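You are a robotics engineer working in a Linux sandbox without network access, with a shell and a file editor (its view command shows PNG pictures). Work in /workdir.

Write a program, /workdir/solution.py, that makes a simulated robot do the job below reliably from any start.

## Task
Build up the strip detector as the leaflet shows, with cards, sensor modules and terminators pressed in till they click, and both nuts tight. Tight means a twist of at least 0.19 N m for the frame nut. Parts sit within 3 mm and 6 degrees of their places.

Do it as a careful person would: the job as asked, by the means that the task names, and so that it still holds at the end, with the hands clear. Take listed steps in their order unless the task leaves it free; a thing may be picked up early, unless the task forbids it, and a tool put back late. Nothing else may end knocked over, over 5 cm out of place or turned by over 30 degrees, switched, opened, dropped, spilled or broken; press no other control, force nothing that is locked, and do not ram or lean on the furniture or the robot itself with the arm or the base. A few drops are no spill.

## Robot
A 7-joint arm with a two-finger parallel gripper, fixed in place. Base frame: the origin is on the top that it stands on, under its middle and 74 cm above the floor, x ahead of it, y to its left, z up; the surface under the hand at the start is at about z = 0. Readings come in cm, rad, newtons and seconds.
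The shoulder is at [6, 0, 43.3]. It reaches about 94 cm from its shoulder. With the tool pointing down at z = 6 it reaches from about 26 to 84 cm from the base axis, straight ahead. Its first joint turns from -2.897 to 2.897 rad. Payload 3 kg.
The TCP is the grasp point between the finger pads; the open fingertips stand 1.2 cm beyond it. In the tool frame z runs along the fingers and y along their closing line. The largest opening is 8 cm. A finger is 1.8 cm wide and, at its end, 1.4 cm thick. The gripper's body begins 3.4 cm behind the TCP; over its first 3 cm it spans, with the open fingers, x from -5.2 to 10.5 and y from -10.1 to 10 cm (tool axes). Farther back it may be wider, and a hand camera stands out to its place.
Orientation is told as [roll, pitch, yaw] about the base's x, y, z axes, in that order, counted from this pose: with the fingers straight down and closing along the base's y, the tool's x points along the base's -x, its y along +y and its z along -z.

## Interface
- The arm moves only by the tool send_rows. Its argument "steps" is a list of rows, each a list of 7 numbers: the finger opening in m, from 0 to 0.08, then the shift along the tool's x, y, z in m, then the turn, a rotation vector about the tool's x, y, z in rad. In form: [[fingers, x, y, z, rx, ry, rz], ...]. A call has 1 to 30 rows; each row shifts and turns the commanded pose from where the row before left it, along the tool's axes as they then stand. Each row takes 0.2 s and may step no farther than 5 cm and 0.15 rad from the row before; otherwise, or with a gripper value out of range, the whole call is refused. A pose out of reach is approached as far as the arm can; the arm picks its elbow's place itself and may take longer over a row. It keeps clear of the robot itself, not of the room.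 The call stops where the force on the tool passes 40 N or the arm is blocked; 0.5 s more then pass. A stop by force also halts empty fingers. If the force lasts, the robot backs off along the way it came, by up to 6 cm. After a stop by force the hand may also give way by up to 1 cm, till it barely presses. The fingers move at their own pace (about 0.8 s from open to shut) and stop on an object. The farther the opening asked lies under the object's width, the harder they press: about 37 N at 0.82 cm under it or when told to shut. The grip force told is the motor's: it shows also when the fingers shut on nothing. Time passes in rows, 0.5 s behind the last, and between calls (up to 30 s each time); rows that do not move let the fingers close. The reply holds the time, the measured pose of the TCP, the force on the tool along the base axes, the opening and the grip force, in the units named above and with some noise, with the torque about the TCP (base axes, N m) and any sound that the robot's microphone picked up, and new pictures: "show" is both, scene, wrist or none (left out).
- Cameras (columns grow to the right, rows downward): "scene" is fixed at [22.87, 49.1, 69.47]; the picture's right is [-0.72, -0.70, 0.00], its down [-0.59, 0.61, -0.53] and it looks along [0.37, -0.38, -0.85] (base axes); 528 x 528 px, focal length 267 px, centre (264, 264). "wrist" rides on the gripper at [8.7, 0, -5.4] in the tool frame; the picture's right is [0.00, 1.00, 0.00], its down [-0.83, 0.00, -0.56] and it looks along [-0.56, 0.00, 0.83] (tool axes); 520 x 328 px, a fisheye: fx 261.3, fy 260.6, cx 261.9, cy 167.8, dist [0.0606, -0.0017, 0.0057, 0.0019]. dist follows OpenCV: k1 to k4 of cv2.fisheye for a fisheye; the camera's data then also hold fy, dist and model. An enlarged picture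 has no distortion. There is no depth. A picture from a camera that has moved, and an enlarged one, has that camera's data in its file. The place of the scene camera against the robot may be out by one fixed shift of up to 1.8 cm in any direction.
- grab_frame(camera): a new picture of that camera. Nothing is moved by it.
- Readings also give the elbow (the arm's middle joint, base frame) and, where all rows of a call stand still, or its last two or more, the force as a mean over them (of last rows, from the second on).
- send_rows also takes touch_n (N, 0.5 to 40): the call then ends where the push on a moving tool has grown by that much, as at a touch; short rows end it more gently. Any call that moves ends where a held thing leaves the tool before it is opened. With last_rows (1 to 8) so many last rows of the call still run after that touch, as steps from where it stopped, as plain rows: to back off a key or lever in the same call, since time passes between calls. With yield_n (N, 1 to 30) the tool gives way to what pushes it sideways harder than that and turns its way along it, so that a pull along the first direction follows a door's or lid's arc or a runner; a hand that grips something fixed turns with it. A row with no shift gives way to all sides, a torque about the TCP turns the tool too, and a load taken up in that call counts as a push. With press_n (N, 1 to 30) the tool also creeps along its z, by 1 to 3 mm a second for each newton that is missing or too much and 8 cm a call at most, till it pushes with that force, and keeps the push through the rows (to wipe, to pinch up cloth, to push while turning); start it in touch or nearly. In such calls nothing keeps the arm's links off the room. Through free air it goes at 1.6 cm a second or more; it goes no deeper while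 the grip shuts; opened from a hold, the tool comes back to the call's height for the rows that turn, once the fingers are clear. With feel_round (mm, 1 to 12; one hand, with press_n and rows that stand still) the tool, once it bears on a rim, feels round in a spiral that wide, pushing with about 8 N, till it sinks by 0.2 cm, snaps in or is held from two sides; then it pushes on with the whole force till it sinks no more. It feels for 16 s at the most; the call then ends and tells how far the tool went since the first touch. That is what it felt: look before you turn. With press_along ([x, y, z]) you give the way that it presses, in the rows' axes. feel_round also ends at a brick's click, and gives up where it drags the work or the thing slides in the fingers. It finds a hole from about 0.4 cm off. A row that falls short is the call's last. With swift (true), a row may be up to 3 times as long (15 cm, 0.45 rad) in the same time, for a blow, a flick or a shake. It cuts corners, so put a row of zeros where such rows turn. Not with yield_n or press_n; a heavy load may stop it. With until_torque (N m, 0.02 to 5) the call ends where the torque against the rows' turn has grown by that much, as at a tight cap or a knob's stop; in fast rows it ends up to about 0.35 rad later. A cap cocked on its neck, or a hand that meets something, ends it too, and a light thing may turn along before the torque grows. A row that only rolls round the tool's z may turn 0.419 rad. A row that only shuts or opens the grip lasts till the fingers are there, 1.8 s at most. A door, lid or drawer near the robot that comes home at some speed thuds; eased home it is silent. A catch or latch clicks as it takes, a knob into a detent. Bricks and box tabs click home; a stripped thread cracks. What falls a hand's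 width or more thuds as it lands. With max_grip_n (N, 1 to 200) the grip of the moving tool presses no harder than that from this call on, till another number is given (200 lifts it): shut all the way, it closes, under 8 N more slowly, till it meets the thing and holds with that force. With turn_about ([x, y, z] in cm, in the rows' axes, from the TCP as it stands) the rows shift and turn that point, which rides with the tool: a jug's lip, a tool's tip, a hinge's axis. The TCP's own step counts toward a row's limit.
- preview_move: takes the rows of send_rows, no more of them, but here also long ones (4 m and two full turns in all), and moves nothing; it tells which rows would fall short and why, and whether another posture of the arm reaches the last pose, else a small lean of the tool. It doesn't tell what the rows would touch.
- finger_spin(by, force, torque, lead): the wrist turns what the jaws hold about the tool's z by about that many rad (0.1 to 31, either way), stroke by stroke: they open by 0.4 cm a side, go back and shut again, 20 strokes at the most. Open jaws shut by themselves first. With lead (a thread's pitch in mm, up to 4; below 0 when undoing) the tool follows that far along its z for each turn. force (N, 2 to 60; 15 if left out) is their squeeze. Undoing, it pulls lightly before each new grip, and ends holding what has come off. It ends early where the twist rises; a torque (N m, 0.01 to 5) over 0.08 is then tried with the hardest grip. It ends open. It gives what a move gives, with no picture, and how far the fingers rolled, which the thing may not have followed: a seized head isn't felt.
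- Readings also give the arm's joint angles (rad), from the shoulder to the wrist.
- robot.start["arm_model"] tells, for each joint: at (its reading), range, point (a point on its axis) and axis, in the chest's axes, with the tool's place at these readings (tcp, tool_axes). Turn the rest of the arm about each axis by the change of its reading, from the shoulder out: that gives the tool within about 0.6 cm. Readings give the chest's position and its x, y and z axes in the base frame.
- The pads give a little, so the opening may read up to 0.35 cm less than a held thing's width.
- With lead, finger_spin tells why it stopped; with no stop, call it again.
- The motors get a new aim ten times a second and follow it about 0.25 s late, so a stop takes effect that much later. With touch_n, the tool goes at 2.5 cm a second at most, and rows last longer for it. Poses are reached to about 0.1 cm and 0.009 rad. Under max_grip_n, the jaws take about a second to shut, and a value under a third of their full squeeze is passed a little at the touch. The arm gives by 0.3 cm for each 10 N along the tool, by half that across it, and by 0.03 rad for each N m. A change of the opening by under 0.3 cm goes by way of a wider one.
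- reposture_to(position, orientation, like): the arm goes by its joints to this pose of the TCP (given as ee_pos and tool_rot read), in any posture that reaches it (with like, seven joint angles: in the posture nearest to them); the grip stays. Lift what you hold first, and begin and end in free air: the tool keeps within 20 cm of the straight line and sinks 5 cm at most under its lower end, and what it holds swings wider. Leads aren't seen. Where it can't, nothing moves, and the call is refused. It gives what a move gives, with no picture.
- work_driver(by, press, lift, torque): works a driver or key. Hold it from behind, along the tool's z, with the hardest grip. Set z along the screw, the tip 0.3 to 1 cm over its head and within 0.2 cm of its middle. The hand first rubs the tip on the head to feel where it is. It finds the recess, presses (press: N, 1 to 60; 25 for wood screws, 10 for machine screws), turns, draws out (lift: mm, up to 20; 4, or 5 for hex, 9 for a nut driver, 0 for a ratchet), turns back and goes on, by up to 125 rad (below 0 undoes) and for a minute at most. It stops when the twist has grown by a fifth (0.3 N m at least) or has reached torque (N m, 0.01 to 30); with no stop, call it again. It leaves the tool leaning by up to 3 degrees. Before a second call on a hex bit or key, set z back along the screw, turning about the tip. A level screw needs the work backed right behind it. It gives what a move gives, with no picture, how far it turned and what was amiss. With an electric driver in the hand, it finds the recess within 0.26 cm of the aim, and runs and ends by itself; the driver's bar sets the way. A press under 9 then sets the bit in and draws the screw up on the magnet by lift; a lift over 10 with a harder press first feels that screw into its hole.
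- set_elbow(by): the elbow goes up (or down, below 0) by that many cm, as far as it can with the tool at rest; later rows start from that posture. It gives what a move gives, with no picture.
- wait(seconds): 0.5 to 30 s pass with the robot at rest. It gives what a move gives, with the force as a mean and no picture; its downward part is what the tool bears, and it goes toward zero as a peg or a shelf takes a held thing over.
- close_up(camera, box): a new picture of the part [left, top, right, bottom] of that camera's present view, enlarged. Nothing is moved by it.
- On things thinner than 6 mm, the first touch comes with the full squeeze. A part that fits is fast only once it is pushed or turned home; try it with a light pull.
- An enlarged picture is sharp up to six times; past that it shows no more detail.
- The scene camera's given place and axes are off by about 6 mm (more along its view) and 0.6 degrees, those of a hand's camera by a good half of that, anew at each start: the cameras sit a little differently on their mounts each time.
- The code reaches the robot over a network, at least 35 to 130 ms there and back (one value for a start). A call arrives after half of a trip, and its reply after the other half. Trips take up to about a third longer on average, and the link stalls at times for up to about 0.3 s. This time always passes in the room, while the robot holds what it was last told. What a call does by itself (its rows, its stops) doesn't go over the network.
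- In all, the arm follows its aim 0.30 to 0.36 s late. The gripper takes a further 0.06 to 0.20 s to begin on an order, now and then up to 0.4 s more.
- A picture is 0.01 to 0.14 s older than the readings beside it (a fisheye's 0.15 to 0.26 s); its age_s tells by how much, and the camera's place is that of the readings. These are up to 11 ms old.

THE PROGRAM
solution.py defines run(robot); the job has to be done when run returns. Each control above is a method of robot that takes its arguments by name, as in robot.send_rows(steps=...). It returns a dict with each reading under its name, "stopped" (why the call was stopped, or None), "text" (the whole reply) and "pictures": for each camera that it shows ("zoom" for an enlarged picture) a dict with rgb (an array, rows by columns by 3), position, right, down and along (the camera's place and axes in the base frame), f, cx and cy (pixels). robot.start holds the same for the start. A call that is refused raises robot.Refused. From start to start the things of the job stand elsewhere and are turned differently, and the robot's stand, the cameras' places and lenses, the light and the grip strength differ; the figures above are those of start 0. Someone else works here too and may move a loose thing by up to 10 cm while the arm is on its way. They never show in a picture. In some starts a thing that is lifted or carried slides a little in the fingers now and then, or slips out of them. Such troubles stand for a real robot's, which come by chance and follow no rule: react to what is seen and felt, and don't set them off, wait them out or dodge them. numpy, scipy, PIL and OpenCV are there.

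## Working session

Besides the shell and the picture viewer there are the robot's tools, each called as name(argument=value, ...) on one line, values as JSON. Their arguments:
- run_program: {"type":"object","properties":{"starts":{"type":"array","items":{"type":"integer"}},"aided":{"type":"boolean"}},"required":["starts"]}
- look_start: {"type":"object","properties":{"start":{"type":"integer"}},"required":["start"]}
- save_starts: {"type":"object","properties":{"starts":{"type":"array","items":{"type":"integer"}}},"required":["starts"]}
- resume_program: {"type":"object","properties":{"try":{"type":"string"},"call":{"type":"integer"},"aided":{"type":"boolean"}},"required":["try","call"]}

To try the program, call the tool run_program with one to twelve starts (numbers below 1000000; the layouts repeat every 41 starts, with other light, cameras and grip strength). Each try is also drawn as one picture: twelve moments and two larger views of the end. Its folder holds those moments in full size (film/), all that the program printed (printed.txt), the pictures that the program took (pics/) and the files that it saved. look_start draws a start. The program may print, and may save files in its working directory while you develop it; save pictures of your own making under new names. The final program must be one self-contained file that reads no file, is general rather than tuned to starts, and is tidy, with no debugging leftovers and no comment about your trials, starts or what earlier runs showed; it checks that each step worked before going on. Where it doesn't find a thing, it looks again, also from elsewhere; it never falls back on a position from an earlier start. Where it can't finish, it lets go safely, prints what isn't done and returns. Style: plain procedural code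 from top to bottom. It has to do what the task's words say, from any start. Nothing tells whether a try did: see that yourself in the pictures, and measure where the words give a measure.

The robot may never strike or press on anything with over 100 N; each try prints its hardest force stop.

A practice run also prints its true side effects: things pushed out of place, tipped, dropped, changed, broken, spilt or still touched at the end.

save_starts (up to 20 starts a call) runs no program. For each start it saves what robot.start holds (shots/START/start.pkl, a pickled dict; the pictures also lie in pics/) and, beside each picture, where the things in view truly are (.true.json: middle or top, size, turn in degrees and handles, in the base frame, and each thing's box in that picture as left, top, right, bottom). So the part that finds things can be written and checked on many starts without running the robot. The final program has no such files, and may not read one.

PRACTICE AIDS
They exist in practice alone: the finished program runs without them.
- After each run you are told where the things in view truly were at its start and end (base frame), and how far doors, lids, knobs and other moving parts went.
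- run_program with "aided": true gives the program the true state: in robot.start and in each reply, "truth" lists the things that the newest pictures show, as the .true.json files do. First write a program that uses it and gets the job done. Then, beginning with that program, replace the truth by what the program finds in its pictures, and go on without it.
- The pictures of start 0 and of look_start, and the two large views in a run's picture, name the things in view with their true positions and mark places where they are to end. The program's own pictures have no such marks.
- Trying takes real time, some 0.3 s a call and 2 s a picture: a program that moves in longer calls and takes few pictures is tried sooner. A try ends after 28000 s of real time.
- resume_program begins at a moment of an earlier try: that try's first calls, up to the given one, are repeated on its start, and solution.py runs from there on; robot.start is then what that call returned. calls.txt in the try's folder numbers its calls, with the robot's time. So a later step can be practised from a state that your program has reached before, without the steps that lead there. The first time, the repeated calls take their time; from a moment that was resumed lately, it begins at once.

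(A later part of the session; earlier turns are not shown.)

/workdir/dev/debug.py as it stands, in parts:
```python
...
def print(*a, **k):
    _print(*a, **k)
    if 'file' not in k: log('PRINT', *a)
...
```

```bash
cd /workdir; cat src/e_look.py
```

```text
# ---------------------------------------------------------------- looking

STATIONS = [frame((x, y, HIGH), (0, 15, yaw)) for x, y, yaw in [
    (55, 31, 120), (40, 9, 110), (62, 38, 135), (50, 0, 90), (45, 35, 45), (66, 14, 90)]]
GROUND = [(np.eye(4), block(50, 20, 300, 300, -1, BOARD))]


def picture(points=None, margin=1.0):
    """A picture from the wrist camera; with points, one enlarged to show them with a margin."""
    if points is None:
        pic = S['robot'].grab_frame(camera='wrist')['pictures']['wrist']
    else:
        camera = nudged(hand() @ S['eye'], S['mount'])
        pixels, size = project(S['lens'], points, camera), np.array(S['lens']['rgb'].shape[1::-1])
        low, high = np.clip([pixels.min(0), pixels.max(0)], 0, size)
        extra = margin * S['lens']['f'] / np.linalg.norm(points.mean(0) - camera[:3, 3])
        half = int(np.clip((high - low).max() / 2 + extra, 43, size[1] / 2))
        middle = np.clip((low + high) / 2, half, size - half).astype(int)
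        pic = S['robot'].close_up(camera='wrist', box=np.r_[middle - half, middle + half].tolist())['pictures']['zoom']
    return {**pic, 'hand': hand(), 'fingers': [(hand(), shape) for shape in finger_shapes(S['reply']['opening'])]}


def in_the_way(housing, but=None):
    """The held part and the parts built into the housing, as solids."""
    poses = [(name, housing @ pose) for name, pose in S['built'] if pose is not but]
    if S['held']:
        poses.append((S['held'], hand() @ S['grip']))
    return [solid for name, pose in poses for solid in bulk(name, pose)]


def known_things():
    """The housing and all parts whose places are known, as solids."""
    loose = [solid for name in PARTS for pose in S['seen'][name] for solid in bulk(name, pose)]
    return [(S['housing'], corners) for corners in HOUSING['solids']] + in_the_way(S['housing']) + loose


def housing_model():
    """The housing as it looks now. Under the cold plate only its ledge shows green, and the plate's outline counts too."""
    plate = dict(S['built']).get('cold plate')
    if plate is None:
        return HOUSING
    return {**COVERED_HOUSING, 'outlines': [*HOUSING['outlines'], (place(plate, PARTS['cold plate']['outlines'][0][0]), 'any')]}


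def viewpoint(point, yaw, lean, distance, forward):
    """The hand's pose that has a point at a distance from the camera, some degrees toward the fingers."""
    ray = distance * np.array([np.sin(np.radians(forward)), 0, -np.cos(np.radians(forward))])
    return frame(point, (0, lean, yaw)) @ frame(-S['eye'][:3, 3] - ray)


def confirm_housing(spot):
    """The housing's pose, if a closer look shows it at a spot, either way round."""
    model = housing_model()
    seeds = [frame((*spot[:2], 0), (0, 0, spot[2] + turn)) @ frame((0, -model['patch at'], 0)) for turn in (0, 180)]
    pic = picture(np.vstack([place(seed, corners_of(model)) for seed in seeds]), 3)
    fits = []
    for seed in seeds:
        rough, _ = fit(pic, model, seed, [2.5, 2.5, 0, 0, 0, 7], in_the_way(seed))
        fits.append(fit(pic, model, rough, [0.4, 0.4, 0, 0, 0, 1], in_the_way(rough), [1, 1, 1, 1, 1, 2]))
    pose, quality = max(fits, key=lambda found: found[1])
    return frame((*pose[:2, 3], 0), (0, 0, yaw_of(pose))) if quality > 0.6 else None


def confirm_part(name, spot):
    """A loose part's pose, if a closer look shows it at a spot."""
    part = PARTS[name]
    yaw = bearing(spot[:2] - (hand() @ S['eye'])[:2, 3]) if name in ROUND else spot[2] + 90 * (name == 'sensor module')
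    seed = frame((*spot[:2], part['rest']), (0, 0, yaw))
    if any(built == name and np.hypot(*(S['housing'] @ pose - seed)[:2, 3]) < 4 for built, pose in S['built']):
        return None
    turn = 0 if name in ROUND else 6
    pic = picture(place(seed, corners_of(part)), 2)
    pose, quality = fit(pic, part, seed, [1, 1, 0, 0, 0, turn], GROUND, [1, 1, 0.05, 3 * ('card' in name), 0, turn])
    return pose if quality > 0.6 else None


def survey(wanted):
    """Looks over the table from one place after another till the wanted things (name: number) are found.

    A thing counts when two places show its colour at the same spot, which the leaflet's pictures
    don't, and when its outlines fit there."""
    earlier = {name: [] for name in wanted}
    S['seen'].update({name: [] for name in wanted})
    for station in STATIONS:
        missing = [name for name in wanted if len(S['seen'][name]) < wanted[name]]
        if not missing:
            return
        travel(station)
        pic = picture()
        for name in missing:
            model, seen = PARTS.get(name, housing_model()), S['seen'][name]
            spots = patches(pic, model['patch'], model.get('rest', 0))
            near = 1.2 + 0.06 * model['patch'][2][0]
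            support = [max([other[3] + spot[3] for other in earlier[name] if np.hypot(*(other - spot)[:2]) < near],
                           default=0) for spot in spots]
            for k in np.argsort(support)[::-1][:wanted[name] + 3]:
                new = all(np.hypot(*(pose[:2, 3] - spots[k][:2])) > 1.5 for pose in seen)
                if support[k] and new and len(seen) < wanted[name]:
                    pose = confirm_part(name, spots[k]) if name in PARTS else confirm_housing(spots[k])
                    seen += [] if pose is None else [pose]
            earlier[name] += spots


def find_housing():
    survey({'housing': 1})
    if not S['seen']['housing']:
        raise Failed('the housing was not found')
    S['housing'] = S['seen']['housing'][0]


def locate(name, point):
    """Looks from three sides for a part that lies any way up near a point. Gives its pose and how well it fits."""
    reach, pics = 1.5 + 0.35 * length_of(PARTS[name]), []
    rise()
    S['fingers'] = 8.0
    for turn in (-30, 40, 110):
        with suppress(Failed):
            travel(easy_attitude(point) @ viewpoint((0, 0, 0), turn, 0, 26, 28))
        pics.append(picture(point[None], reach + length_of(PARTS[name]) / 2))
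    return find_any_way_up(pics, PARTS[name], point, reach, known_things())


def find_stray(name):
    """The pose of a part that has fallen or been moved. Its last place and blots of its colours tell where to look."""
    pics = []
    rise()
    S['fingers'] = 8.0
    for station in STATIONS:
        travel(station)
        pics.append(picture())
    colours, size = PARTS[name]['blots']
    spots = np.vstack([blots(pics, colour, size) for colour in colours])
    covers = [(pose, np.array([corners.min(0) - 0.5, corners.max(0) + 0.5])) for pose, corners in known_things()]
    u, v, _ = place(np.linalg.inv(S['housing']), spots[:, :3]).T
    spots = spots[(v < 9 + 0.18 * np.abs(u)) & ~hidden(spots[:, :3], place(S['housing'], (0, 0, 200)), covers)]
    last = S['last place'].get(name)
    if last is not None:
        spots[:, 3] /= 1 + np.linalg.norm(spots[:, :3] - last, axis=1) / 30
        spots = np.vstack([spots, [*last, 0.1]])
    tried, best = [], (None, 0.7)
    for point in spots[np.argsort(-spots[:, 3]), :3]:
        if best[1] < 0.83 and len(tried) < 8 and all(np.linalg.norm(point - other) > 2 for other in tried):
            tried.append(point)
            best = max(best, locate(name, point), key=lambda found: found[1])
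    if best[0] is None:
        survey({name: S['needed'][name]})
        raise Missed(f'the {name} was not found')
    return best[0]


def view_of_fingers():
    """Finds roughly how the camera sits from a view of the fingertips, and gives that view."""
    set_fingers(4.0)
    for station in STATIONS:
        travel(station)
        model = finger_model(S['reply']['opening'])
        pic = {**picture(place(hand(), corners_of(model))), 'fingers': []}
        pose, quality = fit(pic, model, hand(), [1.2, 1.2, 1.2, 0, 0, 0], spread=[2, 2, 2, 0.5, 0.5, 0.5])
        if quality > 0.55:
            calibrate([(pic, model, pose)], np.eye(4))
            return pic, model, fit(pic, model, hand(), [0] * 6, spread=[2, 2, 2, 0.5, 0.5, 0.5])[0]
    raise Failed('the fingers could not be made out in the pictures')


def views_of_housing():
    """Views of the empty housing from four sides, all with the housing in one place."""
    for _ in range(3):
        views = []
        for turn, lean, distance, forward in [(90, 20, 22, 20), (150, 0, 19, 22), (80, -10, 17, 34), (-10, 0, 17, 22)]:
            travel(viewpoint(place(S['housing'], (0, 0, 5.4)), yaw_of(S['housing']) + turn, lean, distance, forward))
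            pic = picture(place(S['housing'], corners_of(HOUSING)))
            pose, quality = fit(pic, HOUSING, S['housing'], [0.7, 0.7, 0, 0, 0, 1.5], spread=[1, 1, 1, 1, 1, 2])
            if quality < 0.7:
                break
            views.append((pic, HOUSING, pose))
        else:
            return views
        find_housing()
    raise Failed('the housing could not be measured')


def slots_by_colour(views):
    """Which slot is marked with each card's colour."""
    slots = {}
    for colour in ('red', 'blue', 'green'):
        levels = [[tint(cv2.getRectSubPix(pic['rgb'], (5, 5), tuple(project(pic, place(pose, (u, v, 5.43))))), colour).mean()
                   for v in SLOTS] for pic, _, pose in views for u in (-6.7, 6.7)]
        slots[colour] = SLOTS[np.median(levels, axis=0).argmax()]
    if len(set(slots.values())) < 3:
        raise Failed('the colour marks of the slots could not be read')
    return slots


def measure_housing(needed):
    """Measures anew where the housing stands, and the cold plate on it. Tells whether they were seen."""
    pic = picture(place(S['housing'], corners_of(HOUSING)))
    pose, quality = fit(pic, housing_model(), S['housing'], [0.7, 0.7, 0, 0, 0, 2.5], in_the_way(S['housing']), [1, 1, 0, 0, 0, 3])
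    if quality < needed:
        return False
    S['housing'] = pose
    if S['held'] == 'sensor module':
        plate = dict(S['built'])['cold plate']
        pose, quality = fit(pic, PARTS['cold plate'], pose @ plate, [0.2, 0.2, 0, 0, 0, 1], in_the_way(pose, plate), [1, 1, 0, 0, 0, 2])
        plate[:] = np.linalg.inv(S['housing']) @ pose
    return quality >= needed - 0.08


def measure_loose(name, pose, needed):
    """A loose part's pose from close by, whether it stands in its holder, on a board or on the table."""
    part, turn = PARTS[name], 0 if name in ROUND else 3
    pic = picture(place(pose, corners_of(part)))
    fits = []
    for foot in {part['rest'], BOARD, 0}:
        step = abs(foot - pose[2, 3])
        found, quality = fit(pic, part, raised(pose, foot), [0.8 + step / 2, 0.8 + step / 2, 0, 0, 0, turn], GROUND,
                             [1, 1, 0.015, 3 * ('card' in name), 0, turn])
        fits.append((found, quality - 0.06 * (step > 0.3)))
    pose, quality = max(fits, key=lambda found: found[1])
    if quality < needed:
        raise Missed(f'the {name} was no longer in its place')
    return pose


def held_by_ends():
    return abs(S['grip'][1, 0]) > 0.7


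def measure_held():
    """Measures how the part sits in the fingers; it may have slid or tipped since it was gripped."""
    name = S['held']
    if name in ROUND or name == 'sensor module':
        reach, spread = np.array([[0.2, 0.1, 0.7, 0, 0, 0], [0.04, 0.3, 0.5, 0.3, 0.7, name not in ROUND]])
    else:
        reach, spread = np.array([[0.2, 0.1, 0.7, 0, 5, 0], [0.5, 0.3, 0.5, 0.5, 5, 1]])
    order = [1, 0, 2, 4, 3, 5] if held_by_ends() else range(6)
    seed = hand() @ S['first grip']
    pose, quality = fit(picture(place(seed, corners_of(PARTS[name]))), PARTS[name], seed, reach[order], (), spread[order])
    if quality > 0.5:
        S['grip'] = np.linalg.inv(hand()) @ pose
```

```bash
cd /workdir; cat src/d_motion.py; cat dev/xd.py dev/x3.py; cat dev/y5.py
```

```text
# ---------------------------------------------------------------- moving

TOOL = np.diag([-1.0, 1.0, -1.0, 1.0])  # the tool's axes in the hand's frame
HIGH = 40.0  # height of the TCP at which the hand clears the leaflet


def hand():
    return frame(S['reply']['ee_pos'], np.degrees(S['reply']['tool_rot']))


def reading():
    """The hand's x, y, z, roll, pitch and yaw, with the yaw counted as far as the wrist is wound."""
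    now = np.r_[S['reply']['ee_pos'], np.degrees(S['reply']['tool_rot'])]
    wound = np.degrees(np.dot(S['reply']['joint angles'], [1, 0, 1, 0, -1, 0, -1]))
    now[5] += 360 * round((wound - now[5]) / 360)
    return now


def take_reply(reply):
    S['reply'] = reply
    S['heard'] += reply['text'].partition('heard:')[2].partition('\n')[0]


def clicked():
    return 'snap' in S['heard'] or 'click' in S['heard']


def drive(goal, step=4.0, turn=8.0, hold=0, sway=0.0, **options):
    """Moves in a straight line to x, y, z, roll, pitch, yaw. Tells whether nothing stopped the hand.

    Rows count from the commanded pose, so that is kept track of; slow, free moves correct it."""
    way = goal - S['aim']
    count = int(np.ceil(max(np.linalg.norm(way[:3]) / step, np.linalg.norm(way[3:]) / turn, 0.5)))
    path = np.linspace(S['aim'], goal, count + 1)
    path[:-1] += sway * np.sin(np.arange(count)[:, None] * [0.7, 0.5, 0, 0, 0, 0.37]) * [1, 1, 0, 0, 0, 3]
    tools = [frame(at[:3], at[3:]) @ TOOL for at in path]
    changes = [np.linalg.inv(a) @ b for a, b in zip(tools, tools[1:])] + [np.eye(4)] * hold
    rows = np.array([[S['fingers'] / 100, *c[:3, 3] / 100, *Rotation.from_matrix(c[:3, :3]).as_rotvec()] for c in changes])
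    for first in range(0, len(rows), 30):
        take_reply(S['robot'].send_rows(steps=rows[first:first + 30].round(8).tolist(), **options))
        if S['reply']['stopped']:
            break
    stopped, error = S['reply']['stopped'] or '', reading() - goal
    if stopped and 'touch_n' in options and not sway:
        S['aim'] = goal + way * np.clip(error[:3] @ way[:3] / (way[:3] @ way[:3] + 1e-9), -1, 0)
    elif stopped or 'out of reach' in S['reply']['text'] or np.any(np.abs(error) > [1, 1, 1, 2, 2, 2]):
        S['aim'] = reading()
    else:
        S['aim'] = goal + error * (0.35 if step <= 1 and not options else 0)
    if S['held'] and S['reply']['opening'] < S['width'] - 0.45:
        name, S['held'] = S['held'], None
        raise Missed(f'the {name} slipped out of the fingers')
    if 'left the tool' in stopped:
        return drive(goal, step, turn, hold, sway, **options)
    return not stopped


def move(pose, **options):
    goal = np.r_[pose[:3, 3], angles_of(pose)]
    goal[5] += 360 * round((S['aim'][5] - goal[5]) / 360)
    return drive(goal, **options)


def lift_to(z, **options):
    """Moves straight up or down."""
    return drive(np.r_[S['aim'][:2], z, S['aim'][3:]], **options)


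def clear_height(point):
    """The height of the TCP at which a held part clears the work. Near its base the arm cannot go as high."""
    return np.interp(np.hypot(*point[:2]), [31, 40], [12, 15])


def easy_attitude(point):
    """The hand's pose at a point, facing outward and leaning as suits the arm's reach there."""
    return frame(point, (0, np.interp(np.hypot(*point[:2]), [26, 36, 76, 87], [20, 0, 0, -15]), bearing(point)))


def rise():
    if S['aim'][2] < clear_height(S['aim']) - 0.5 and not lift_to(clear_height(S['aim'])):
        raise Failed('the hand was blocked on its way up')


def straighten_arm():
    """Goes up into free air, and there takes the posture with the elbow up and the wrist untwisted."""
    rise()
    outward = np.arctan2(S['aim'][1], S['aim'][0])
    position, yaw = [50 * np.cos(outward), 50 * np.sin(outward), 32], np.radians(S['aim'][5])
    drive(np.r_[position, 0, 0, S['aim'][5]])
    take_reply(S['robot'].reposture_to(position=position, orientation=[0, 0, yaw], like=[outward, 0, 0, 2.5, 0, 0.7, outward - yaw]))
    S['aim'] = reading()


def travel(pose):
    """Goes to a pose by way of a height that clears the work, and comes to rest there."""
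    goal = np.r_[pose[:2, 3], max(pose[2, 3], clear_height(pose[:, 3])), angles_of(pose)]
    goal[5] = (goal[5] + 90) % 360 - 90
    low = pose[2, 3] < goal[2]
    for prepare in (rise, straighten_arm):
        prepare()
        if drive(goal, hold=0 if low else 2) and low:
            move(pose, step=2.0, hold=2)
        if np.linalg.norm(hand()[:3, 3] - pose[:3, 3]) < 1.5:
            return
    raise Failed('the arm could not get to a place')


def set_fingers(opening):
    S['fingers'] = opening
    drive(S['aim'])

import os, json
RNG = np.random.default_rng(int(abs(time.time()*1e6)) % 2**31)
def rows_to(goal, step=4.0, turn=8.0):
    way = goal - S['aim']
    count = int(np.ceil(max(np.linalg.norm(way[:3]) / step, np.linalg.norm(way[3:]) / turn, 0.5)))
    path = np.linspace(S['aim'], goal, count + 1)
    tools = [frame(at[:3], at[3:]) @ TOOL for at in path]
    changes = [np.linalg.inv(a) @ b for a, b in zip(tools, tools[1:])]
    return np.array([[S['fingers'] / 100, *c[:3, 3] / 100, *Rotation.from_matrix(c[:3, :3]).as_rotvec()] for c in changes])
def truth_of(name):
    return [t for t in D['truth'] if name.split()[-1] in t['name'] and (name.split()[0] in t['name'] or 'card' not in name)]
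def drop(name, at):
    pick(name); origin = S['gripped at'][:3, 3].copy()
    w = (S['width'] + 1.5) / 100
    if RNG.random() < 0.4:
        lift_to(RNG.uniform(8, clear_height(S['aim']))); how = 'rise'
        S['held'] = None; set_fingers(w * 100)
    else:
        rise()
        base = S['housing']
        yaw = yaw_of(base) + 90 if name in ROUND else yaw_of(base)
        tgt = frame((*place(base, (*at, 0))[:2], 0), (0, 0, yaw))
        aside = S['housing'][:3, 1] * (-15 if name in LONG else 0)
        pose = frame(aside) @ raised(tgt @ np.linalg.inv(S['grip']), 15)
        goal = np.r_[pose[:3, 3], angles_of(pose)]; goal[5] = (goal[5] + 90) % 360 - 90
        rows = rows_to(goal); k = int(RNG.integers(0, max(1, len(rows) - 3))); how = f'travel {k}/{len(rows)}'
        rows[k:, 0] = w; S['held'] = None; S['fingers'] = w * 100
        take_reply(S['robot'].send_rows(steps=rows[:k + 3].round(8).tolist())); S['aim'] = reading()
    take_reply(S['robot'].wait(seconds=1.5))
    log('DROP', name, how, 'from', origin, 'hand', reading())
    return name, how, origin, reading()

def attempt(f, *a):
    try: f(*a); return True
    except Failed as e:
        log('GAVE UP', a, e); print('GAVE UP', a[0], e); put_back(); return False
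def fetch(name):
    for k in range(3):
        try: pick(name); return log('FETCHED', name, 't', S['reply']['t'])
        except Missed as e: log('PRINT again', e); put_back()
    raise Failed('not fetched')
def drop_held(name, at):
    global pick
    keep, pick = pick, lambda name: None
    try: drop(name, at)
    finally: pick = keep
def places_in_order(slots):
    mode = int(sum(S['lens']['position']) * 1000 + S['lens']['f'] * 1000) % 3
    log('MODE', mode); print('MODE', mode)
    if mode == 0:
        for colour, v in slots.items():
            if not (attempt(drop, colour + ' card', (0, v)) and attempt(build_with_retries, colour + ' card', (0, v))): break
    if mode == 1:
        name = 'sensor module'
        for k in range(3):
            if not (attempt(drop, name, POCKETS[5]) and attempt(fetch, name)): break
            travel(frame((*place(S['housing'], (-8 + 8 * k, 9, 0))[:2], 2.2), (0, 0, 45))); let_go(5.2); S['needed'][name] -= 1
            S['built'].append(('sensor module', np.linalg.inv(S['housing']) @ raised(hand(), 0)))
    if mode == 2:
        for name, at in (('drying capsule', WELL), ('terminator', PLUGS[0]), ('terminator', PLUGS[1])):
            if not (attempt(drop, name, at) and attempt(build_with_retries, name, at)): break
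        attempt(drop, 'nut', STUDS[0]) and attempt(fetch, 'nut')
    return []
import pickle,sys,time
exec(open('/workdir/final.py').read()); np.set_printoptions(precision=2,suppress=True)
def six(F): return np.r_[F[:3,3],angles_of(F)]
S.update(housing=frame((45,23,0),(0,0,45)),built=[],held=None,seen={k:[] for k in PARTS},missed=[]); S['free table']=S['housing']@frame((0,-18,0))
for name,ang in [('sensor module',(0,180,30)),('sensor module',(0,90,130)),('sensor module',(0,37,70)),('sensor module',(90,0,70)),('red card',(84,0,20)),('red card',(52,10,100)),('red card',(130,20,100)),('red card',(84,30,10)),('red card',(25,30,10)),('nut',(0,180,0)),('terminator',(0,92,200)),('drying capsule',(0,90,10)),('window frame',(0,12,40))]:
    pose=frame((66,30,0),ang); print(name,ang)
    for k in range(7):
        pose[2,3]-=place(pose,corners_of(PARTS[name]))[:,2].min()
        if stands_ready(name,pose): print('   ready'); break
        t=time.time(); grasp,w,o=grasp_on_stray(name,pose)
        local, held_at = np.linalg.inv(grasp) @ pose, np.array([0, 0, PARTS[name]['hold'][2]])
        turn = -90 if name not in ROUND and abs(local[1, 0]) > 0.7 else 0
        S['grip']=frame(place(local, held_at) * [1, 0, 1], (0, tilt_of(local), 0)) @ frame(-held_at, (0, 0, turn))
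        tilt=tilt_of(S['grip']); print('   grasp',six(grasp),w,o,'phi %.0f'%tilt,'%.1fs'%(time.time()-t),end=' ')
        if name in LONG or 'card' in name and (25 < tilt < 47 or not held_by_ends()): print('direct', six(frame((0,0,3),(0,0,45))@np.linalg.inv(S['grip']))); break
        aim = 90 * round(tilt / 90) or np.copysign(90, tilt) * ('card' in name)
        lean = np.clip(aim - tilt, -35, 45)
        p = S['free table'] @ frame(angles=(0, lean, -90 if (lean if abs(lean) > 15 else aim) > 0 else 90))
        h=-place(p @ S['grip'], corners_of(PARTS[name]))[:, 2].min(); print('down',six(p)[4:],'h %.2f'%h)
        pose=p@frame(angles=(0,aim-tilt-lean,0))@S['grip']
```

```bash
cd /workdir; cat src/c_vision.py
```

```text
# ---------------------------------------------------------------- measuring in pictures

SPAN = 20  # cells of a shrunk picture over which outlines are shifted


def camera_of(pic):
    """The camera's pose for a picture, corrected for how the camera sits on its mount."""
    pose = np.eye(4)
    left, _, right = np.linalg.svd(np.array([pic['right'], pic['down'], pic['along']]).T)
    pose[:3, :3], pose[:3, 3] = left @ right, pic['position']
    return nudged(pose, S['mount'])


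def project(pic, points, camera=None):
    """Pixels (array indices) of points of the base frame."""
    c = place(np.linalg.inv(camera_of(pic) if camera is None else camera), points)
    if 'dist' in pic:
        radius = np.hypot(c[..., 0], c[..., 1]) + 1e-9
        angle = np.arctan2(radius, c[..., 2])
        scale = angle * np.polyval([*pic['dist'][::-1], 1], angle ** 2) / radius
    else:
        scale = 1 / np.maximum(c[..., 2], 0.5)
    return c[..., :2] * scale[..., None] * [pic['f'], pic.get('fy', pic['f'])] + [pic['cx'] - 0.5, pic['cy'] - 0.5]


def tint(rgb, name):
    """How much each pixel has of a colour, about 0 for grey and 1 for the parts of that colour."""
    r, g, b = np.moveaxis(rgb.astype(np.float32), -1, 0)
    if name in ('light', 'dark'):
        return np.log(r + g + b + 30) * (1 if name == 'light' else -1)
    excess = {'red': lambda: 2.5 * (r - np.maximum(g, b) - np.maximum(g - b, 0)),
              'green': lambda: 4.0 * (g - np.maximum(r, b)),
              'blue': lambda: 4.0 * (b - np.maximum(r, g)),
              'yellow': lambda: 3.0 * (g - b - np.abs(r - g)),
              'amber': lambda: 2.5 * (r - b)}[name]()
    return excess / (r + g + b + 30)


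def hidden(points, eye, solids):
    """Which points are covered, seen from the eye, by the boxes round the solids (pose, corners)."""
    covered = np.zeros(len(points), bool)
    for pose, corners in solids:
        back = np.linalg.inv(pose)
        start = place(back, eye)
        ray = place(back, points) - start + 1e-9
        a, b = (corners.min(0) - start) / ray, (corners.max(0) - start) / ray
        enter, leave = np.minimum(a, b).max(1), np.maximum(a, b).min(1)
        covered |= (enter < leave) & (leave > 0) & (enter < 1 - 0.15 / np.linalg.norm(ray, axis=1))
    return covered


def contour(pic, model, pose, solids):
    """Points on a model's visible outlines, with their pixels, outward normals and colours."""
    eye = camera_of(pic)[:3, 3]
    solids = [*pic['fingers'], *solids, *[(pose, corners) for corners in model['solids']]]
    points, normals, colours = [], [], []
    for corners, colour in model['outlines']:
        pixels = project(pic, place(pose, corners))
        hull = cv2.convexHull(pixels.astype(np.float32), returnPoints=False)[:, 0]
        sides = pixels[np.roll(hull, -1)] - pixels[hull]
        lengths = np.linalg.norm(sides, axis=1) + 1e-9
        ends = np.cumsum(np.sqrt(lengths))
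        count = int(np.clip(1.8 * np.sqrt(lengths.sum()), 12, 100))
        along = (np.arange(count) + 0.5) * ends[-1] / count
        k = np.searchsorted(ends, along)
        share = ((ends[k] - along) / np.sqrt(lengths[k]))[:, None]
        points.append(share * corners[hull[k]] + (1 - share) * corners[np.roll(hull, -1)[k]])
        normals.append(sides[k][:, ::-1] * [1, -1] / lengths[k, None])
        colours += [colour] * count
    points, normals, colours = np.vstack(points), np.vstack(normals), np.array(colours)
    pixels = project(pic, place(pose, points))
    keep = np.all((pixels > 4) & (pixels < np.array(pic['rgb'].shape[1::-1]) - 5), axis=1)
    keep &= ~hidden(place(pose, points), eye, solids)
    return points[keep], pixels[keep], normals[keep], colours[keep]


def edge_strength(pic, pixels, normals, colours, span):
    """For each point, how sharply the picture changes at each pixel along its normal."""
    steps, across = np.arange(-span, span + 1), np.arange(-2, 3)
    tangents = normals[:, ::-1] * [1, -1]
    at = (pixels[:, None, None] + steps[:, None, None] * normals[:, None, None]
          + across[:, None] * tangents[:, None, None]).reshape(len(pixels), -1, 2).astype(np.float32)
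    rgb = cv2.remap(pic['rgb'].astype(np.float32), at, None, cv2.INTER_LINEAR, borderMode=cv2.BORDER_REPLICATE)
    rgb = rgb.reshape(len(pixels), len(steps), len(across), 3).mean(2)
    slope = gaussian_filter1d(rgb, 1.0, axis=1, order=1, mode='nearest')
    level = gaussian_filter1d(rgb.mean(2), 2.0, axis=1, mode='nearest') + 15
    strength = np.linalg.norm(slope, axis=2) / level
    for colour in set(colours) - {'any'}:
        rows = colours == colour
        if colour in ('light', 'dark'):
            strength[rows] *= slope[rows].sum(2) * (-1 if colour == 'light' else 1) > 0
        else:
            strength[rows] = np.maximum(0, -gaussian_filter1d(tint(rgb[rows], colour), 1.0, axis=1, order=1))
    return strength


def leverage(pic, points, normals, pose, of_mount=False):
    """How many pixels each point moves along its normal for a unit change of the pose (or mount)."""
    camera, world = camera_of(pic), place(pose, points)
    moved = [project(pic, world, nudged(camera, d)) if of_mount else project(pic, place(nudged(pose, d), points), camera)
             for d in np.eye(6) * 0.01]
    return ((np.array(moved) - project(pic, world, camera)) * normals).sum(2).T / 0.01


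def pixel_size(pic, points):
    return np.linalg.norm(points - pic['position'], axis=1) / pic['f']


def search(pic, model, pose, reach, solids):
    """The pose within reach (u, v, z, roll, pitch, yaw) whose outlines lie best on edges."""
    points, pixels, normals, colours = contour(pic, model, pose, solids)
    if len(points) < 10:
        return pose
    lever = leverage(pic, points, normals, pose)
    sweep = np.percentile(np.abs(lever), 90, axis=0) * reach
    counts = np.clip(np.ceil(sweep / 2), 0, 12).astype(int)
    grid = np.stack(np.meshgrid(*[np.linspace(-r, r, 2 * n + 1) for r, n in zip(reach, counts)]), -1).reshape(-1, 6)
    span = int(min((np.abs(lever) @ reach).max(), 200)) + 4
    strength = edge_strength(pic, pixels, normals, colours, span)
    slack = max(1.0, 0.5 * (sweep / np.maximum(counts, 1)).max())
    score = maximum_filter1d(strength / (strength + 0.05), 2 * int(slack) + 1, axis=1)
    score = gaussian_filter1d(score, slack, axis=1)
    score -= score.mean(1, keepdims=True)
    offsets = np.clip(np.rint(grid @ lever.T).astype(int) + span, 0, 2 * span)
    total = score[np.arange(len(points)), offsets].mean(1)
    total -= 0.01 * ((grid / np.maximum(reach, 1e-6)) ** 2).sum(1)
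    return nudged(pose, grid[total.argmax()])


def match(pic, model, pose, solids, window):
    """Outline points, their normals, and the pixel offsets to the edges near them (nan for none)."""
    points, pixels, normals, colours = contour(pic, model, pose, solids)
    if not len(points):
        return points, normals, np.zeros(0)
    width = np.maximum(1.5, window / pixel_size(pic, place(pose, points)))[:, None]
    span = int(2 * width.max()) + 4
    strength = edge_strength(pic, pixels, normals, colours, span)
    before, here, after = strength[:, :-2], strength[:, 1:-1], strength[:, 2:]
    steps = np.arange(1 - span, span)
    merit = np.sqrt(here) * np.exp(-0.5 * (steps / width) ** 2)
    merit *= (here >= before) & (here > after) & (here > 0.018) & (np.abs(steps) <= 2 * width)
    at = np.arange(len(points)), merit.argmax(1)
    offsets = steps[at[1]] + 0.5 * (after[at] - before[at]) / np.maximum(2 * here[at] - before[at] - after[at], 1e-9)
    return points, normals, np.where(merit[at] > 0, offsets, np.nan)


def solve(lever, offsets, spread, drift, noise):
    """Robust least squares for a change that undoes the offsets, given the spread of each unknown."""
    change = np.zeros(len(spread))
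    for _ in range(6):
        weight = min(1, 25 / max(len(offsets), 1)) / (noise ** 2 + (offsets - lever @ change) ** 2)
        prior = 1 / np.maximum(spread, 1e-5) ** 2
        change = np.linalg.solve((lever.T * weight) @ lever + np.diag(prior), (lever.T * weight) @ offsets - prior * drift)
    return change


def refine(pics, model, pose, solids, expected, spread, windows=(0.1, 0.06, 0.04, 0.04)):
    """Draws a model onto the edges near it. Gives its pose and the share of its outlines that were seen there."""
    for window in windows:
        rows = []
        for pic in pics:
            points, normals, offsets = match(pic, model, pose, solids, window)
            size = pixel_size(pic, place(pose, points))
            rows.append(np.c_[leverage(pic, points, normals, pose), offsets, np.full(len(size), 0.001 * pic['f'])] * size[:, None])
        lever, offsets, noise = np.split(np.vstack(rows), [6, 7], axis=1)
        offsets, noise = offsets[:, 0], np.maximum(noise[:, 0], max(0.02, window / 5))
        found, drift = np.isfinite(offsets), np.linalg.inv(expected) @ pose
        if found.sum() < 10:
            return expected, 0.0
        pose = nudged(pose, solve(lever[found], offsets[found], spread, np.r_[drift[:3, 3], angles_of(drift)], noise[found]))
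    return pose, np.mean(np.abs(offsets) < 4 * noise)


def fit(pic, model, pose, reach, solids=(), spread=None):
    """Fits a model to a picture, within reach of a pose. Gives the pose found and how well it fits."""
    reach = np.array(reach, float)
    spread = reach if spread is None else np.array(spread, float)
    return refine([pic], model, search(pic, model, pose, reach, solids), solids, pose, spread)


def edge_maps(pic, colours, scale):
    """For each colour and each of 12 outward directions, how near the places of a shrunk picture are to an edge."""
    rgb = cv2.resize(pic['rgb'], None, fx=2 * scale, fy=2 * scale, interpolation=cv2.INTER_AREA)
    maps = {}
    for colour in colours:
        layers = np.log(rgb + np.float32(15)) if colour == 'any' else tint(rgb, colour)[..., None]
        slope = gaussian_filter(layers, (1, 1, 0), (0, 1, 0)) + 1j * gaussian_filter(layers, (1, 1, 0), (1, 0, 0))
        for k in range(12):
            turned = -slope * np.exp(-1j * k * np.pi / 6)
            strength = ((np.abs(turned.real) if colour == 'any' else turned.real) - np.abs(turned.imag)).max(2).clip(0)
            near = gaussian_filter(maximum_filter(strength / (strength + 0.04), 3), 1.2)
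            maps[colour, k] = np.pad((near - gaussian_filter(near, 10))[::2, ::2].astype(np.float32), SPAN)
    return maps


def find_any_way_up(pics, model, point, reach, solids):
    """The pose of a part that lies any way up near a point, from pictures of several sides, and how well it fits."""
    middle, cell, above = middle_of(model), 0.14 + 0.025 * length_of(model), point + [0, 0, 60]
    steps = np.arange(-reach, reach + cell, cell)
    grid = point + np.stack(np.meshgrid(steps, steps, steps), -1).reshape(-1, 3)
    free = ~hidden(grid, above, solids) & (grid[:, 2] > 0)
    views = []
    for pic in pics:
        scale = pixel_size(pic, point[None])[0] / cell
        shifts = np.rint((project(pic, grid) - project(pic, point)) * scale).astype(int).clip(-SPAN, SPAN) + SPAN
        views.append((pic, scale, edge_maps(pic, {colour for _, colour in model['outlines']}, scale), shifts @ [1, 2 * SPAN + 1]))
    guesses = []
    for angles in itertools.product(*model['attitudes']):
        pose, total = frame(point, angles) @ frame(-middle), np.zeros(len(grid))
        for pic, scale, maps, shifts in views:
            _, pixels, normals, colours = contour(pic, model, pose, ())
            ways = np.rint(np.arctan2(normals[:, 1], normals[:, 0]) * 6 / np.pi).astype(int) % 12
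            score = sum((maps[colour, way][y:y + 2 * SPAN + 1, x:x + 2 * SPAN + 1]
                         for (x, y), colour, way in zip((pixels * scale).astype(int), colours, ways)), np.zeros((2 * SPAN + 1,) * 2))
            total += free * score.ravel()[shifts] / (len(pixels) + 15)
        guesses.append((total.max(), frame(grid[total.argmax()] - point) @ pose))
    tried, fits = [], []
    for _, pose in sorted(guesses, key=lambda guess: -guess[0]):
        if len(tried) < 20 and all(up @ pose[:3, 2] < 0.97 for up in tried):
            tried.append(pose[:3, 2])
            pose, quality = refine(pics, model, pose, solids, pose, np.array([1, 1, 1, 20, 20, 20]),
                                   (cell, cell, 0.7 * cell, 0.15, 0.1, 0.06, 0.04, 0.04))
            shown = sum(len(contour(pic, model, pose, solids)[0]) for pic in pics)
            quality *= shown > 30 and not hidden(place(pose, [middle]), above, solids)[0]
            fits.append(((quality - 0.6) * (shown + 1), pose, quality))
    return max(fits, key=lambda found: found[0])[1:]


def calibrate(views, housing):
    """Finds how the camera sits, from views (picture, model, fitted pose) of the fingers and the housing."""
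    edges = []
    for pic, model, pose in views:
        points, normals, offsets = match(pic, model, pose, (), 0.04)
        found = np.isfinite(offsets)
        pixels = project(pic, place(pose, points)) + offsets[:, None] * normals
        edges.append((pic, model is HOUSING, points[found], normals[found], pixels[found]))
    for noise in (0.1, 0.02, 0.02, 0.02):
        levers, offsets = [], []
        for pic, of_housing, points, normals, pixels in edges:
            pose = housing if of_housing else pic['hand']
            size = pixel_size(pic, place(pose, points)) * (1 if of_housing else 2)
            levers.append(size[:, None] * np.c_[leverage(pic, points, normals, pose) * of_housing,
                                                leverage(pic, points, normals, pose, of_mount=True)])
            offsets.append(size * ((pixels - project(pic, place(pose, points))) * normals).sum(1))
        change = solve(np.vstack(levers), np.concatenate(offsets), np.array([5, 5, 0, 0, 0, 20, 2, 2, 2, 0.5, 0.5, 0.5]),
                       np.r_[np.zeros(6), S['mount']], noise)
        housing, S['mount'] = nudged(housing, change[:6]), S['mount'] + change[6:]
    return housing


def patches(pic, patch, foot):
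    """Where a picture shows patches of a thing's colour and size: x, y, angle of the long side, clearness."""
    colour, height, lengths, widths = patch
    cell, corner = 0.2, np.array([8.0, -35.0])
    grid = np.stack(np.meshgrid(np.arange(450), np.arange(520)), -1) * cell + corner
    pixels = project(pic, np.dstack([grid, np.full(grid.shape[:2], foot + height)])).astype(np.float32)
    level = cv2.GaussianBlur(tint(cv2.remap(pic['rgb'], pixels, None, cv2.INTER_LINEAR), colour), (0, 0), 0.7)
    groups = []
    for limit in np.arange(5.0, 6.7, 0.05) if colour == 'light' else np.linspace(-0.2, 1.0, 33) ** 3 + np.linspace(-0.06, 0.3, 33):
        for border in cv2.findContours((level > limit).astype(np.uint8), cv2.RETR_LIST, cv2.CHAIN_APPROX_NONE)[0]:
            if len(border) * cell < 1.2 * lengths[0]:
                continue
            centre, (a, b), angle = cv2.minAreaRect(border)
            length, width = (max(a, b) + 1) * cell, (min(a, b) + 1) * cell
            filled = cv2.contourArea(border, oriented=True) < -0.2 * a * b
            if filled and lengths[0] < length < lengths[1] and widths[0] < width < widths[1]:
                spot = np.r_[np.array(centre) * cell + corner, angle + 90 * (b > a)]
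                near = [group for group in groups if np.hypot(*(group[0] - spot)[:2]) < 0.5 + 0.05 * length]
                if near:
                    near[0].append(spot)
                else:
                    groups.append([spot])
    return [np.r_[group[len(group) // 2], len(group)] for group in groups if len(group) > 1]


def blots(pics, colour, size):
    """Points over the table at which the pictures agree on a blot of a colour, each with its clearness."""
    grid = np.stack(np.meshgrid(np.arange(15, 90, 0.4), np.arange(-25, 60, 0.4), np.arange(0.5, 9.5, 0.7)), -1)
    total, count = 0, 0
    for pic in pics:
        level = tint(pic['rgb'], colour)
        level = gaussian_filter(level, size) - gaussian_filter(level, 2 * size)
        level = map_coordinates(np.log(level.clip(0.02)), project(pic, grid).T[::-1], order=1, cval=np.nan).T
        total, count = total + np.nan_to_num(level), count + np.isfinite(level)
    clearness = np.exp((total + np.log(0.05)) / (count + 1))
    peaks = (clearness == maximum_filter(clearness, (7, 7, 9))) & (clearness > 0.055)
    return np.c_[grid[peaks], clearness[peaks]]
```

```bash
cd /workdir; for s in 124 128 129 130; do echo "== $s"; grep -E "DROP term|GRASP|FETCHED|GAVE|PRINT" runs/019_start$s/log.txt | cut -c1-170 | uniq | head -16; grep -A6 "DROP term" runs/019_start$s/log.txt | head -0; grep -E -A1 "ANY.*terminator.*q=0\.[89]" runs/019_start$s/log.txt | cut -c1-170 | head -4; done; cat dev/lib.py | head -60
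```

```text
== 124
PRINT MODE 2
PRINT Trying again: the fingers have no room to take the drying capsule.
DROP terminator rise from [65.25 50.61  3.81] hand [ 65.13  50.62  13.01  -0.11 -15.3   37.53]
DROP terminator travel 6/12 from [68.16 47.59  3.83] hand [ 51.44  24.17  15.04   0.23 -14.61 106.4 ]
PRINT Trying again: the fingers have no room to take the terminator.
GAVE UP ('terminator', (-2.8, -6)) the fingers have no room to take the terminator
PRINT GAVE UP terminator the fingers have no room to take the terminator
FETCHED nut t 1190.5
PRINT The strip detector is built up.
PRINT end t 1205.3 calls 491
   ANY#130 terminator near [54.6 29.8  1.2] q=0.94 mid=[54.74 30.27  0.69] tilt=90 at=[ 55.56  31.34   0.7   96.59  86.32 -31.22] cpu=8
PRINT Trying again: the fingers have no room to take the terminator.
--
   ANY#139 terminator near [54.6 29.8  1.2] q=0.90 mid=[54.74 30.29  0.66] tilt=92 at=[ 55.57  31.35   0.7  125.65  86.67  -2.42] cpu=11
== 128
PRINT MODE 2
DROP terminator travel 4/12 from [65.23 50.64  3.9 ] hand [ 53.64  29.72  15.15   0.17 -15.3   93.39]
PRINT Trying again: the fingers have no room to take the terminator.
GAVE UP ('terminator', (-7.2, -6)) the fingers have no room to take the terminator
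PRINT GAVE UP terminator the fingers have no room to take the terminator
FETCHED nut t 762.1
PRINT The strip detector is built up.
PRINT end t 772.0 calls 315
   ANY#77 terminator near [58.6 36.2  2.6] q=0.94 mid=[58.22 36.79  1.93] tilt=92 at=[ 57.28  37.76   1.97 108.07  84.48  62.18] cpu=10
PRINT Trying again: the fingers have no room to take the terminator.
--
   ANY#86 terminator near [58.6 36.2  2.6] q=0.94 mid=[58.21 36.78  1.93] tilt=92 at=[  57.27   37.75    1.97 -158.     88.21  156.47] cpu=9
== 129
PRINT MODE 2
   GRASP [ 42.73  -1.25   2.57  -1.23   0.   117.07] (1.48, 2.6799999999999997) phi -90
   GRASP [ 56.64  10.48   1.34   0.    52.   -43.88] (1.48, 2.6799999999999997) phi 38
DROP terminator rise from [65.19 50.53  3.91] hand [ 65.17  50.61   8.44   0.11 -15.13  37.59]
DROP terminator travel 9/13 from [68.15 47.51  3.91] hand [ 47.58  19.25  14.97  -0.17 -15.18 128.63]
PRINT Trying again: the fingers have no room to take the terminator.
GAVE UP ('terminator', (-2.8, -6)) the fingers have no room to take the terminator
PRINT GAVE UP terminator the fingers have no room to take the terminator
FETCHED nut t 701.7
PRINT The strip detector is built up.
PRINT end t 717.7 calls 349
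== 130
PRINT MODE 2
DROP terminator travel 8/12 from [65.48 50.51  3.94] hand [ 44.41  18.19  15.     0.23 -15.07 119.63]
PRINT Trying again: the fingers have no room to take the terminator.
GAVE UP ('terminator', (-7.2, -6)) the fingers have no room to take the terminator
PRINT GAVE UP terminator the fingers have no room to take the terminator
   GRASP [ 33.11  -3.23   2.94   3.26   0.   -42.99] (2.4, 3.5999999999999996) phi -1
FETCHED nut t 577.1
PRINT The strip detector is built up.
PRINT end t 592.6 calls 290
   ANY#83 terminator near [46.48 24.44  1.98] q=0.99 mid=[46.49 24.48  1.96] tilt=92 at=[ 47.57  25.29   2.01  98.48  73.12 -44.9 ] cpu=10
PRINT Trying again: the fingers have no room to take the terminator.
import pickle,sys
for _f in ['a_head','b_models','c_vision']: exec(open(f'/workdir/src/{_f}.py').read())
np.set_printoptions(precision=3,suppress=True,linewidth=170)
S['mount']=np.zeros(6)
def load(run,n,g=None):
    p=pickle.load(open(f'/workdir/runs/{run}/{n}.pkl','rb'))
    if 'fingers' not in p:
        p['fingers']=[]
        if 'tool' in p:
            T=np.eye(4); T[:3,3]=p['tool'][0]; T[:3,:3]=p['tool'][1]@np.diag([-1,1,-1]); p['hand']=T
            p['fingers']=[(T,c) for c in finger_shapes(8 if g is None else g)]
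    return p
def draw(pic,model,pose,solids=(),im=None,k=1.5):
    if im is None: im=cv2.resize(pic['rgb'],None,fx=k,fy=k,interpolation=cv2.INTER_CUBIC)
    pts,nr,off=match(pic,model,pose,solids,0.04)
    if len(pts):
        px=project(pic,place(pose,pts)); size=pixel_size(pic,place(pose,pts))
        for p,o,s in zip(px,off,size):
            c=(0,255,0) if abs(o*s)<2.5*max(0.02,0.4*s) else (255,255,0) if np.isfinite(o) else (255,0,255)
            cv2.circle(im,tuple(np.rint(((p+.5)*k-.5)*16).astype(int)),20,c,-1,cv2.LINE_AA,4)
    return im
def show(ims,cols=3,name='m',rot=True):
    h=max(i.shape[0] for i in ims); w=max(i.shape[1] for i in ims); M=np.zeros((h*((len(ims)+cols-1)//cols),w*min(cols,len(ims)),3),np.uint8)
    for k,i in enumerate(ims):
        if rot: i=i[::-1,::-1]
        M[h*(k//cols):h*(k//cols)+i.shape[0],w*(k%cols):w*(k%cols)+i.shape[1]]=i
    cv2.imwrite(f'/workdir/pics/{name}.png',M[:,:,::-1])
def six(F): return np.r_[F[:3,3],angles_of(F)]
def rectify(pic,pose,z,ur,vr,k=50,grid=True):
    u=np.arange(ur[0],ur[1],1/k);v=np.arange(vr[1],vr[0],-1/k)
    U,V=np.meshgrid(u,v); m=project(pic,place(pose,np.stack([U,V,U*0+z],-1))).astype(np.float32)
    im=cv2.remap(pic['rgb'],m,None,cv2.INTER_CUBIC)
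    if grid:
        for x in range(int(np.ceil(ur[0])),int(ur[1])+1):
            for y in range(int(np.ceil(vr[0])),int(vr[1])+1):
                cv2.drawMarker(im,(int(round((x-ur[0])*k)),int(round((vr[1]-y)*k))),(0,255,255),cv2.MARKER_CROSS,5)
            cv2.putText(im,str(x),(int((x-ur[0])*k)+2,12),0,0.4,(255,255,0))
        for y in range(int(np.ceil(vr[0])),int(vr[1])+1): cv2.putText(im,str(y),(2,int((vr[1]-y)*k)-2),0,0.4,(255,255,0))
    return im
def truth(s):
    import json,glob
    T={}
    for f in glob.glob(f'/workdir/shots/{s}/pics/*.true.json'):
        for t in json.load(open(f))['things']:
            L=T.setdefault(t['name'],[])
            if all(np.hypot(*(np.array(t['centre'])-o['centre'])[:2])>1 for o in L): L.append(t)
    return T
def housing_truth(s):
    h=truth(s)['detector housing'][0]; return frame([*h['centre'][:2],0],[0,0,h['yaw']])@frame([0,1.75,0])
def residuals(items,model,label=''):
    """items: (pic,pose,solids,mount)"""
    for i,o in enumerate(model['outlines']):
        m={'outlines':[o],'solids':model['solids']}; G={}
        c=o[0].mean(0); ext=np.ptp(o[0],axis=0)
        for pic,pose,solids,mount in items:
            S['mount']=mount
            pts,nr,off=match(pic,m,pose,solids,0.06)
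            if not len(pts): continue
            lev=leverage(pic,pts,nr,pose)[:,:3]; size=pixel_size(pic,place(pose,pts))
            for p,l,f,s in zip(pts,lev,off,size):
```

```bash
cd /workdir; ls -d tries/* 2>/dev/null | tail -12; ls; ls runs/019_start124 | head; ls runs/019_start124/film
```

```text
dev
final.py
pics
runs
shots
solution.py
src
src_v1
src_v2
src_v3
src_v3b
start0
tri.py
calls.txt
film
film.png
fits.pkl
log.txt
pics
printed.txt
solution.py
00_0s.png
01_39s.png
02_60s.png
03_119s.png
04_202s.png
05_291s.png
06_373s.png
07_530s.png
08_738s.png
09_972s.png
10_1083s.png
11_1205s.png
```

```bash
cd /workdir; python3 - <<'E'
import cv2,glob,numpy as np
ims=[]
for s in range(123,132):
    f=sorted(glob.glob(f'runs/019_start{s}/film/*.png'))[-1]
    im=cv2.imread(f); print(im.shape)
    ims.append(im)
h,w=ims[0].shape[:2]
M=np.vstack([np.hstack(ims[3*k:3*k+3]) for k in range(3)])
cv2.imwrite('pics/m.png',cv2.resize(M,None,fx=1500/M.shape[1],fy=1500/M.shape[1]))
E
```

```text
(400, 640, 3)
(400, 640, 3)
(400, 640, 3)
(400, 640, 3)
(400, 640, 3)
(400, 640, 3)
(400, 640, 3)
(400, 640, 3)
(400, 640, 3)
```

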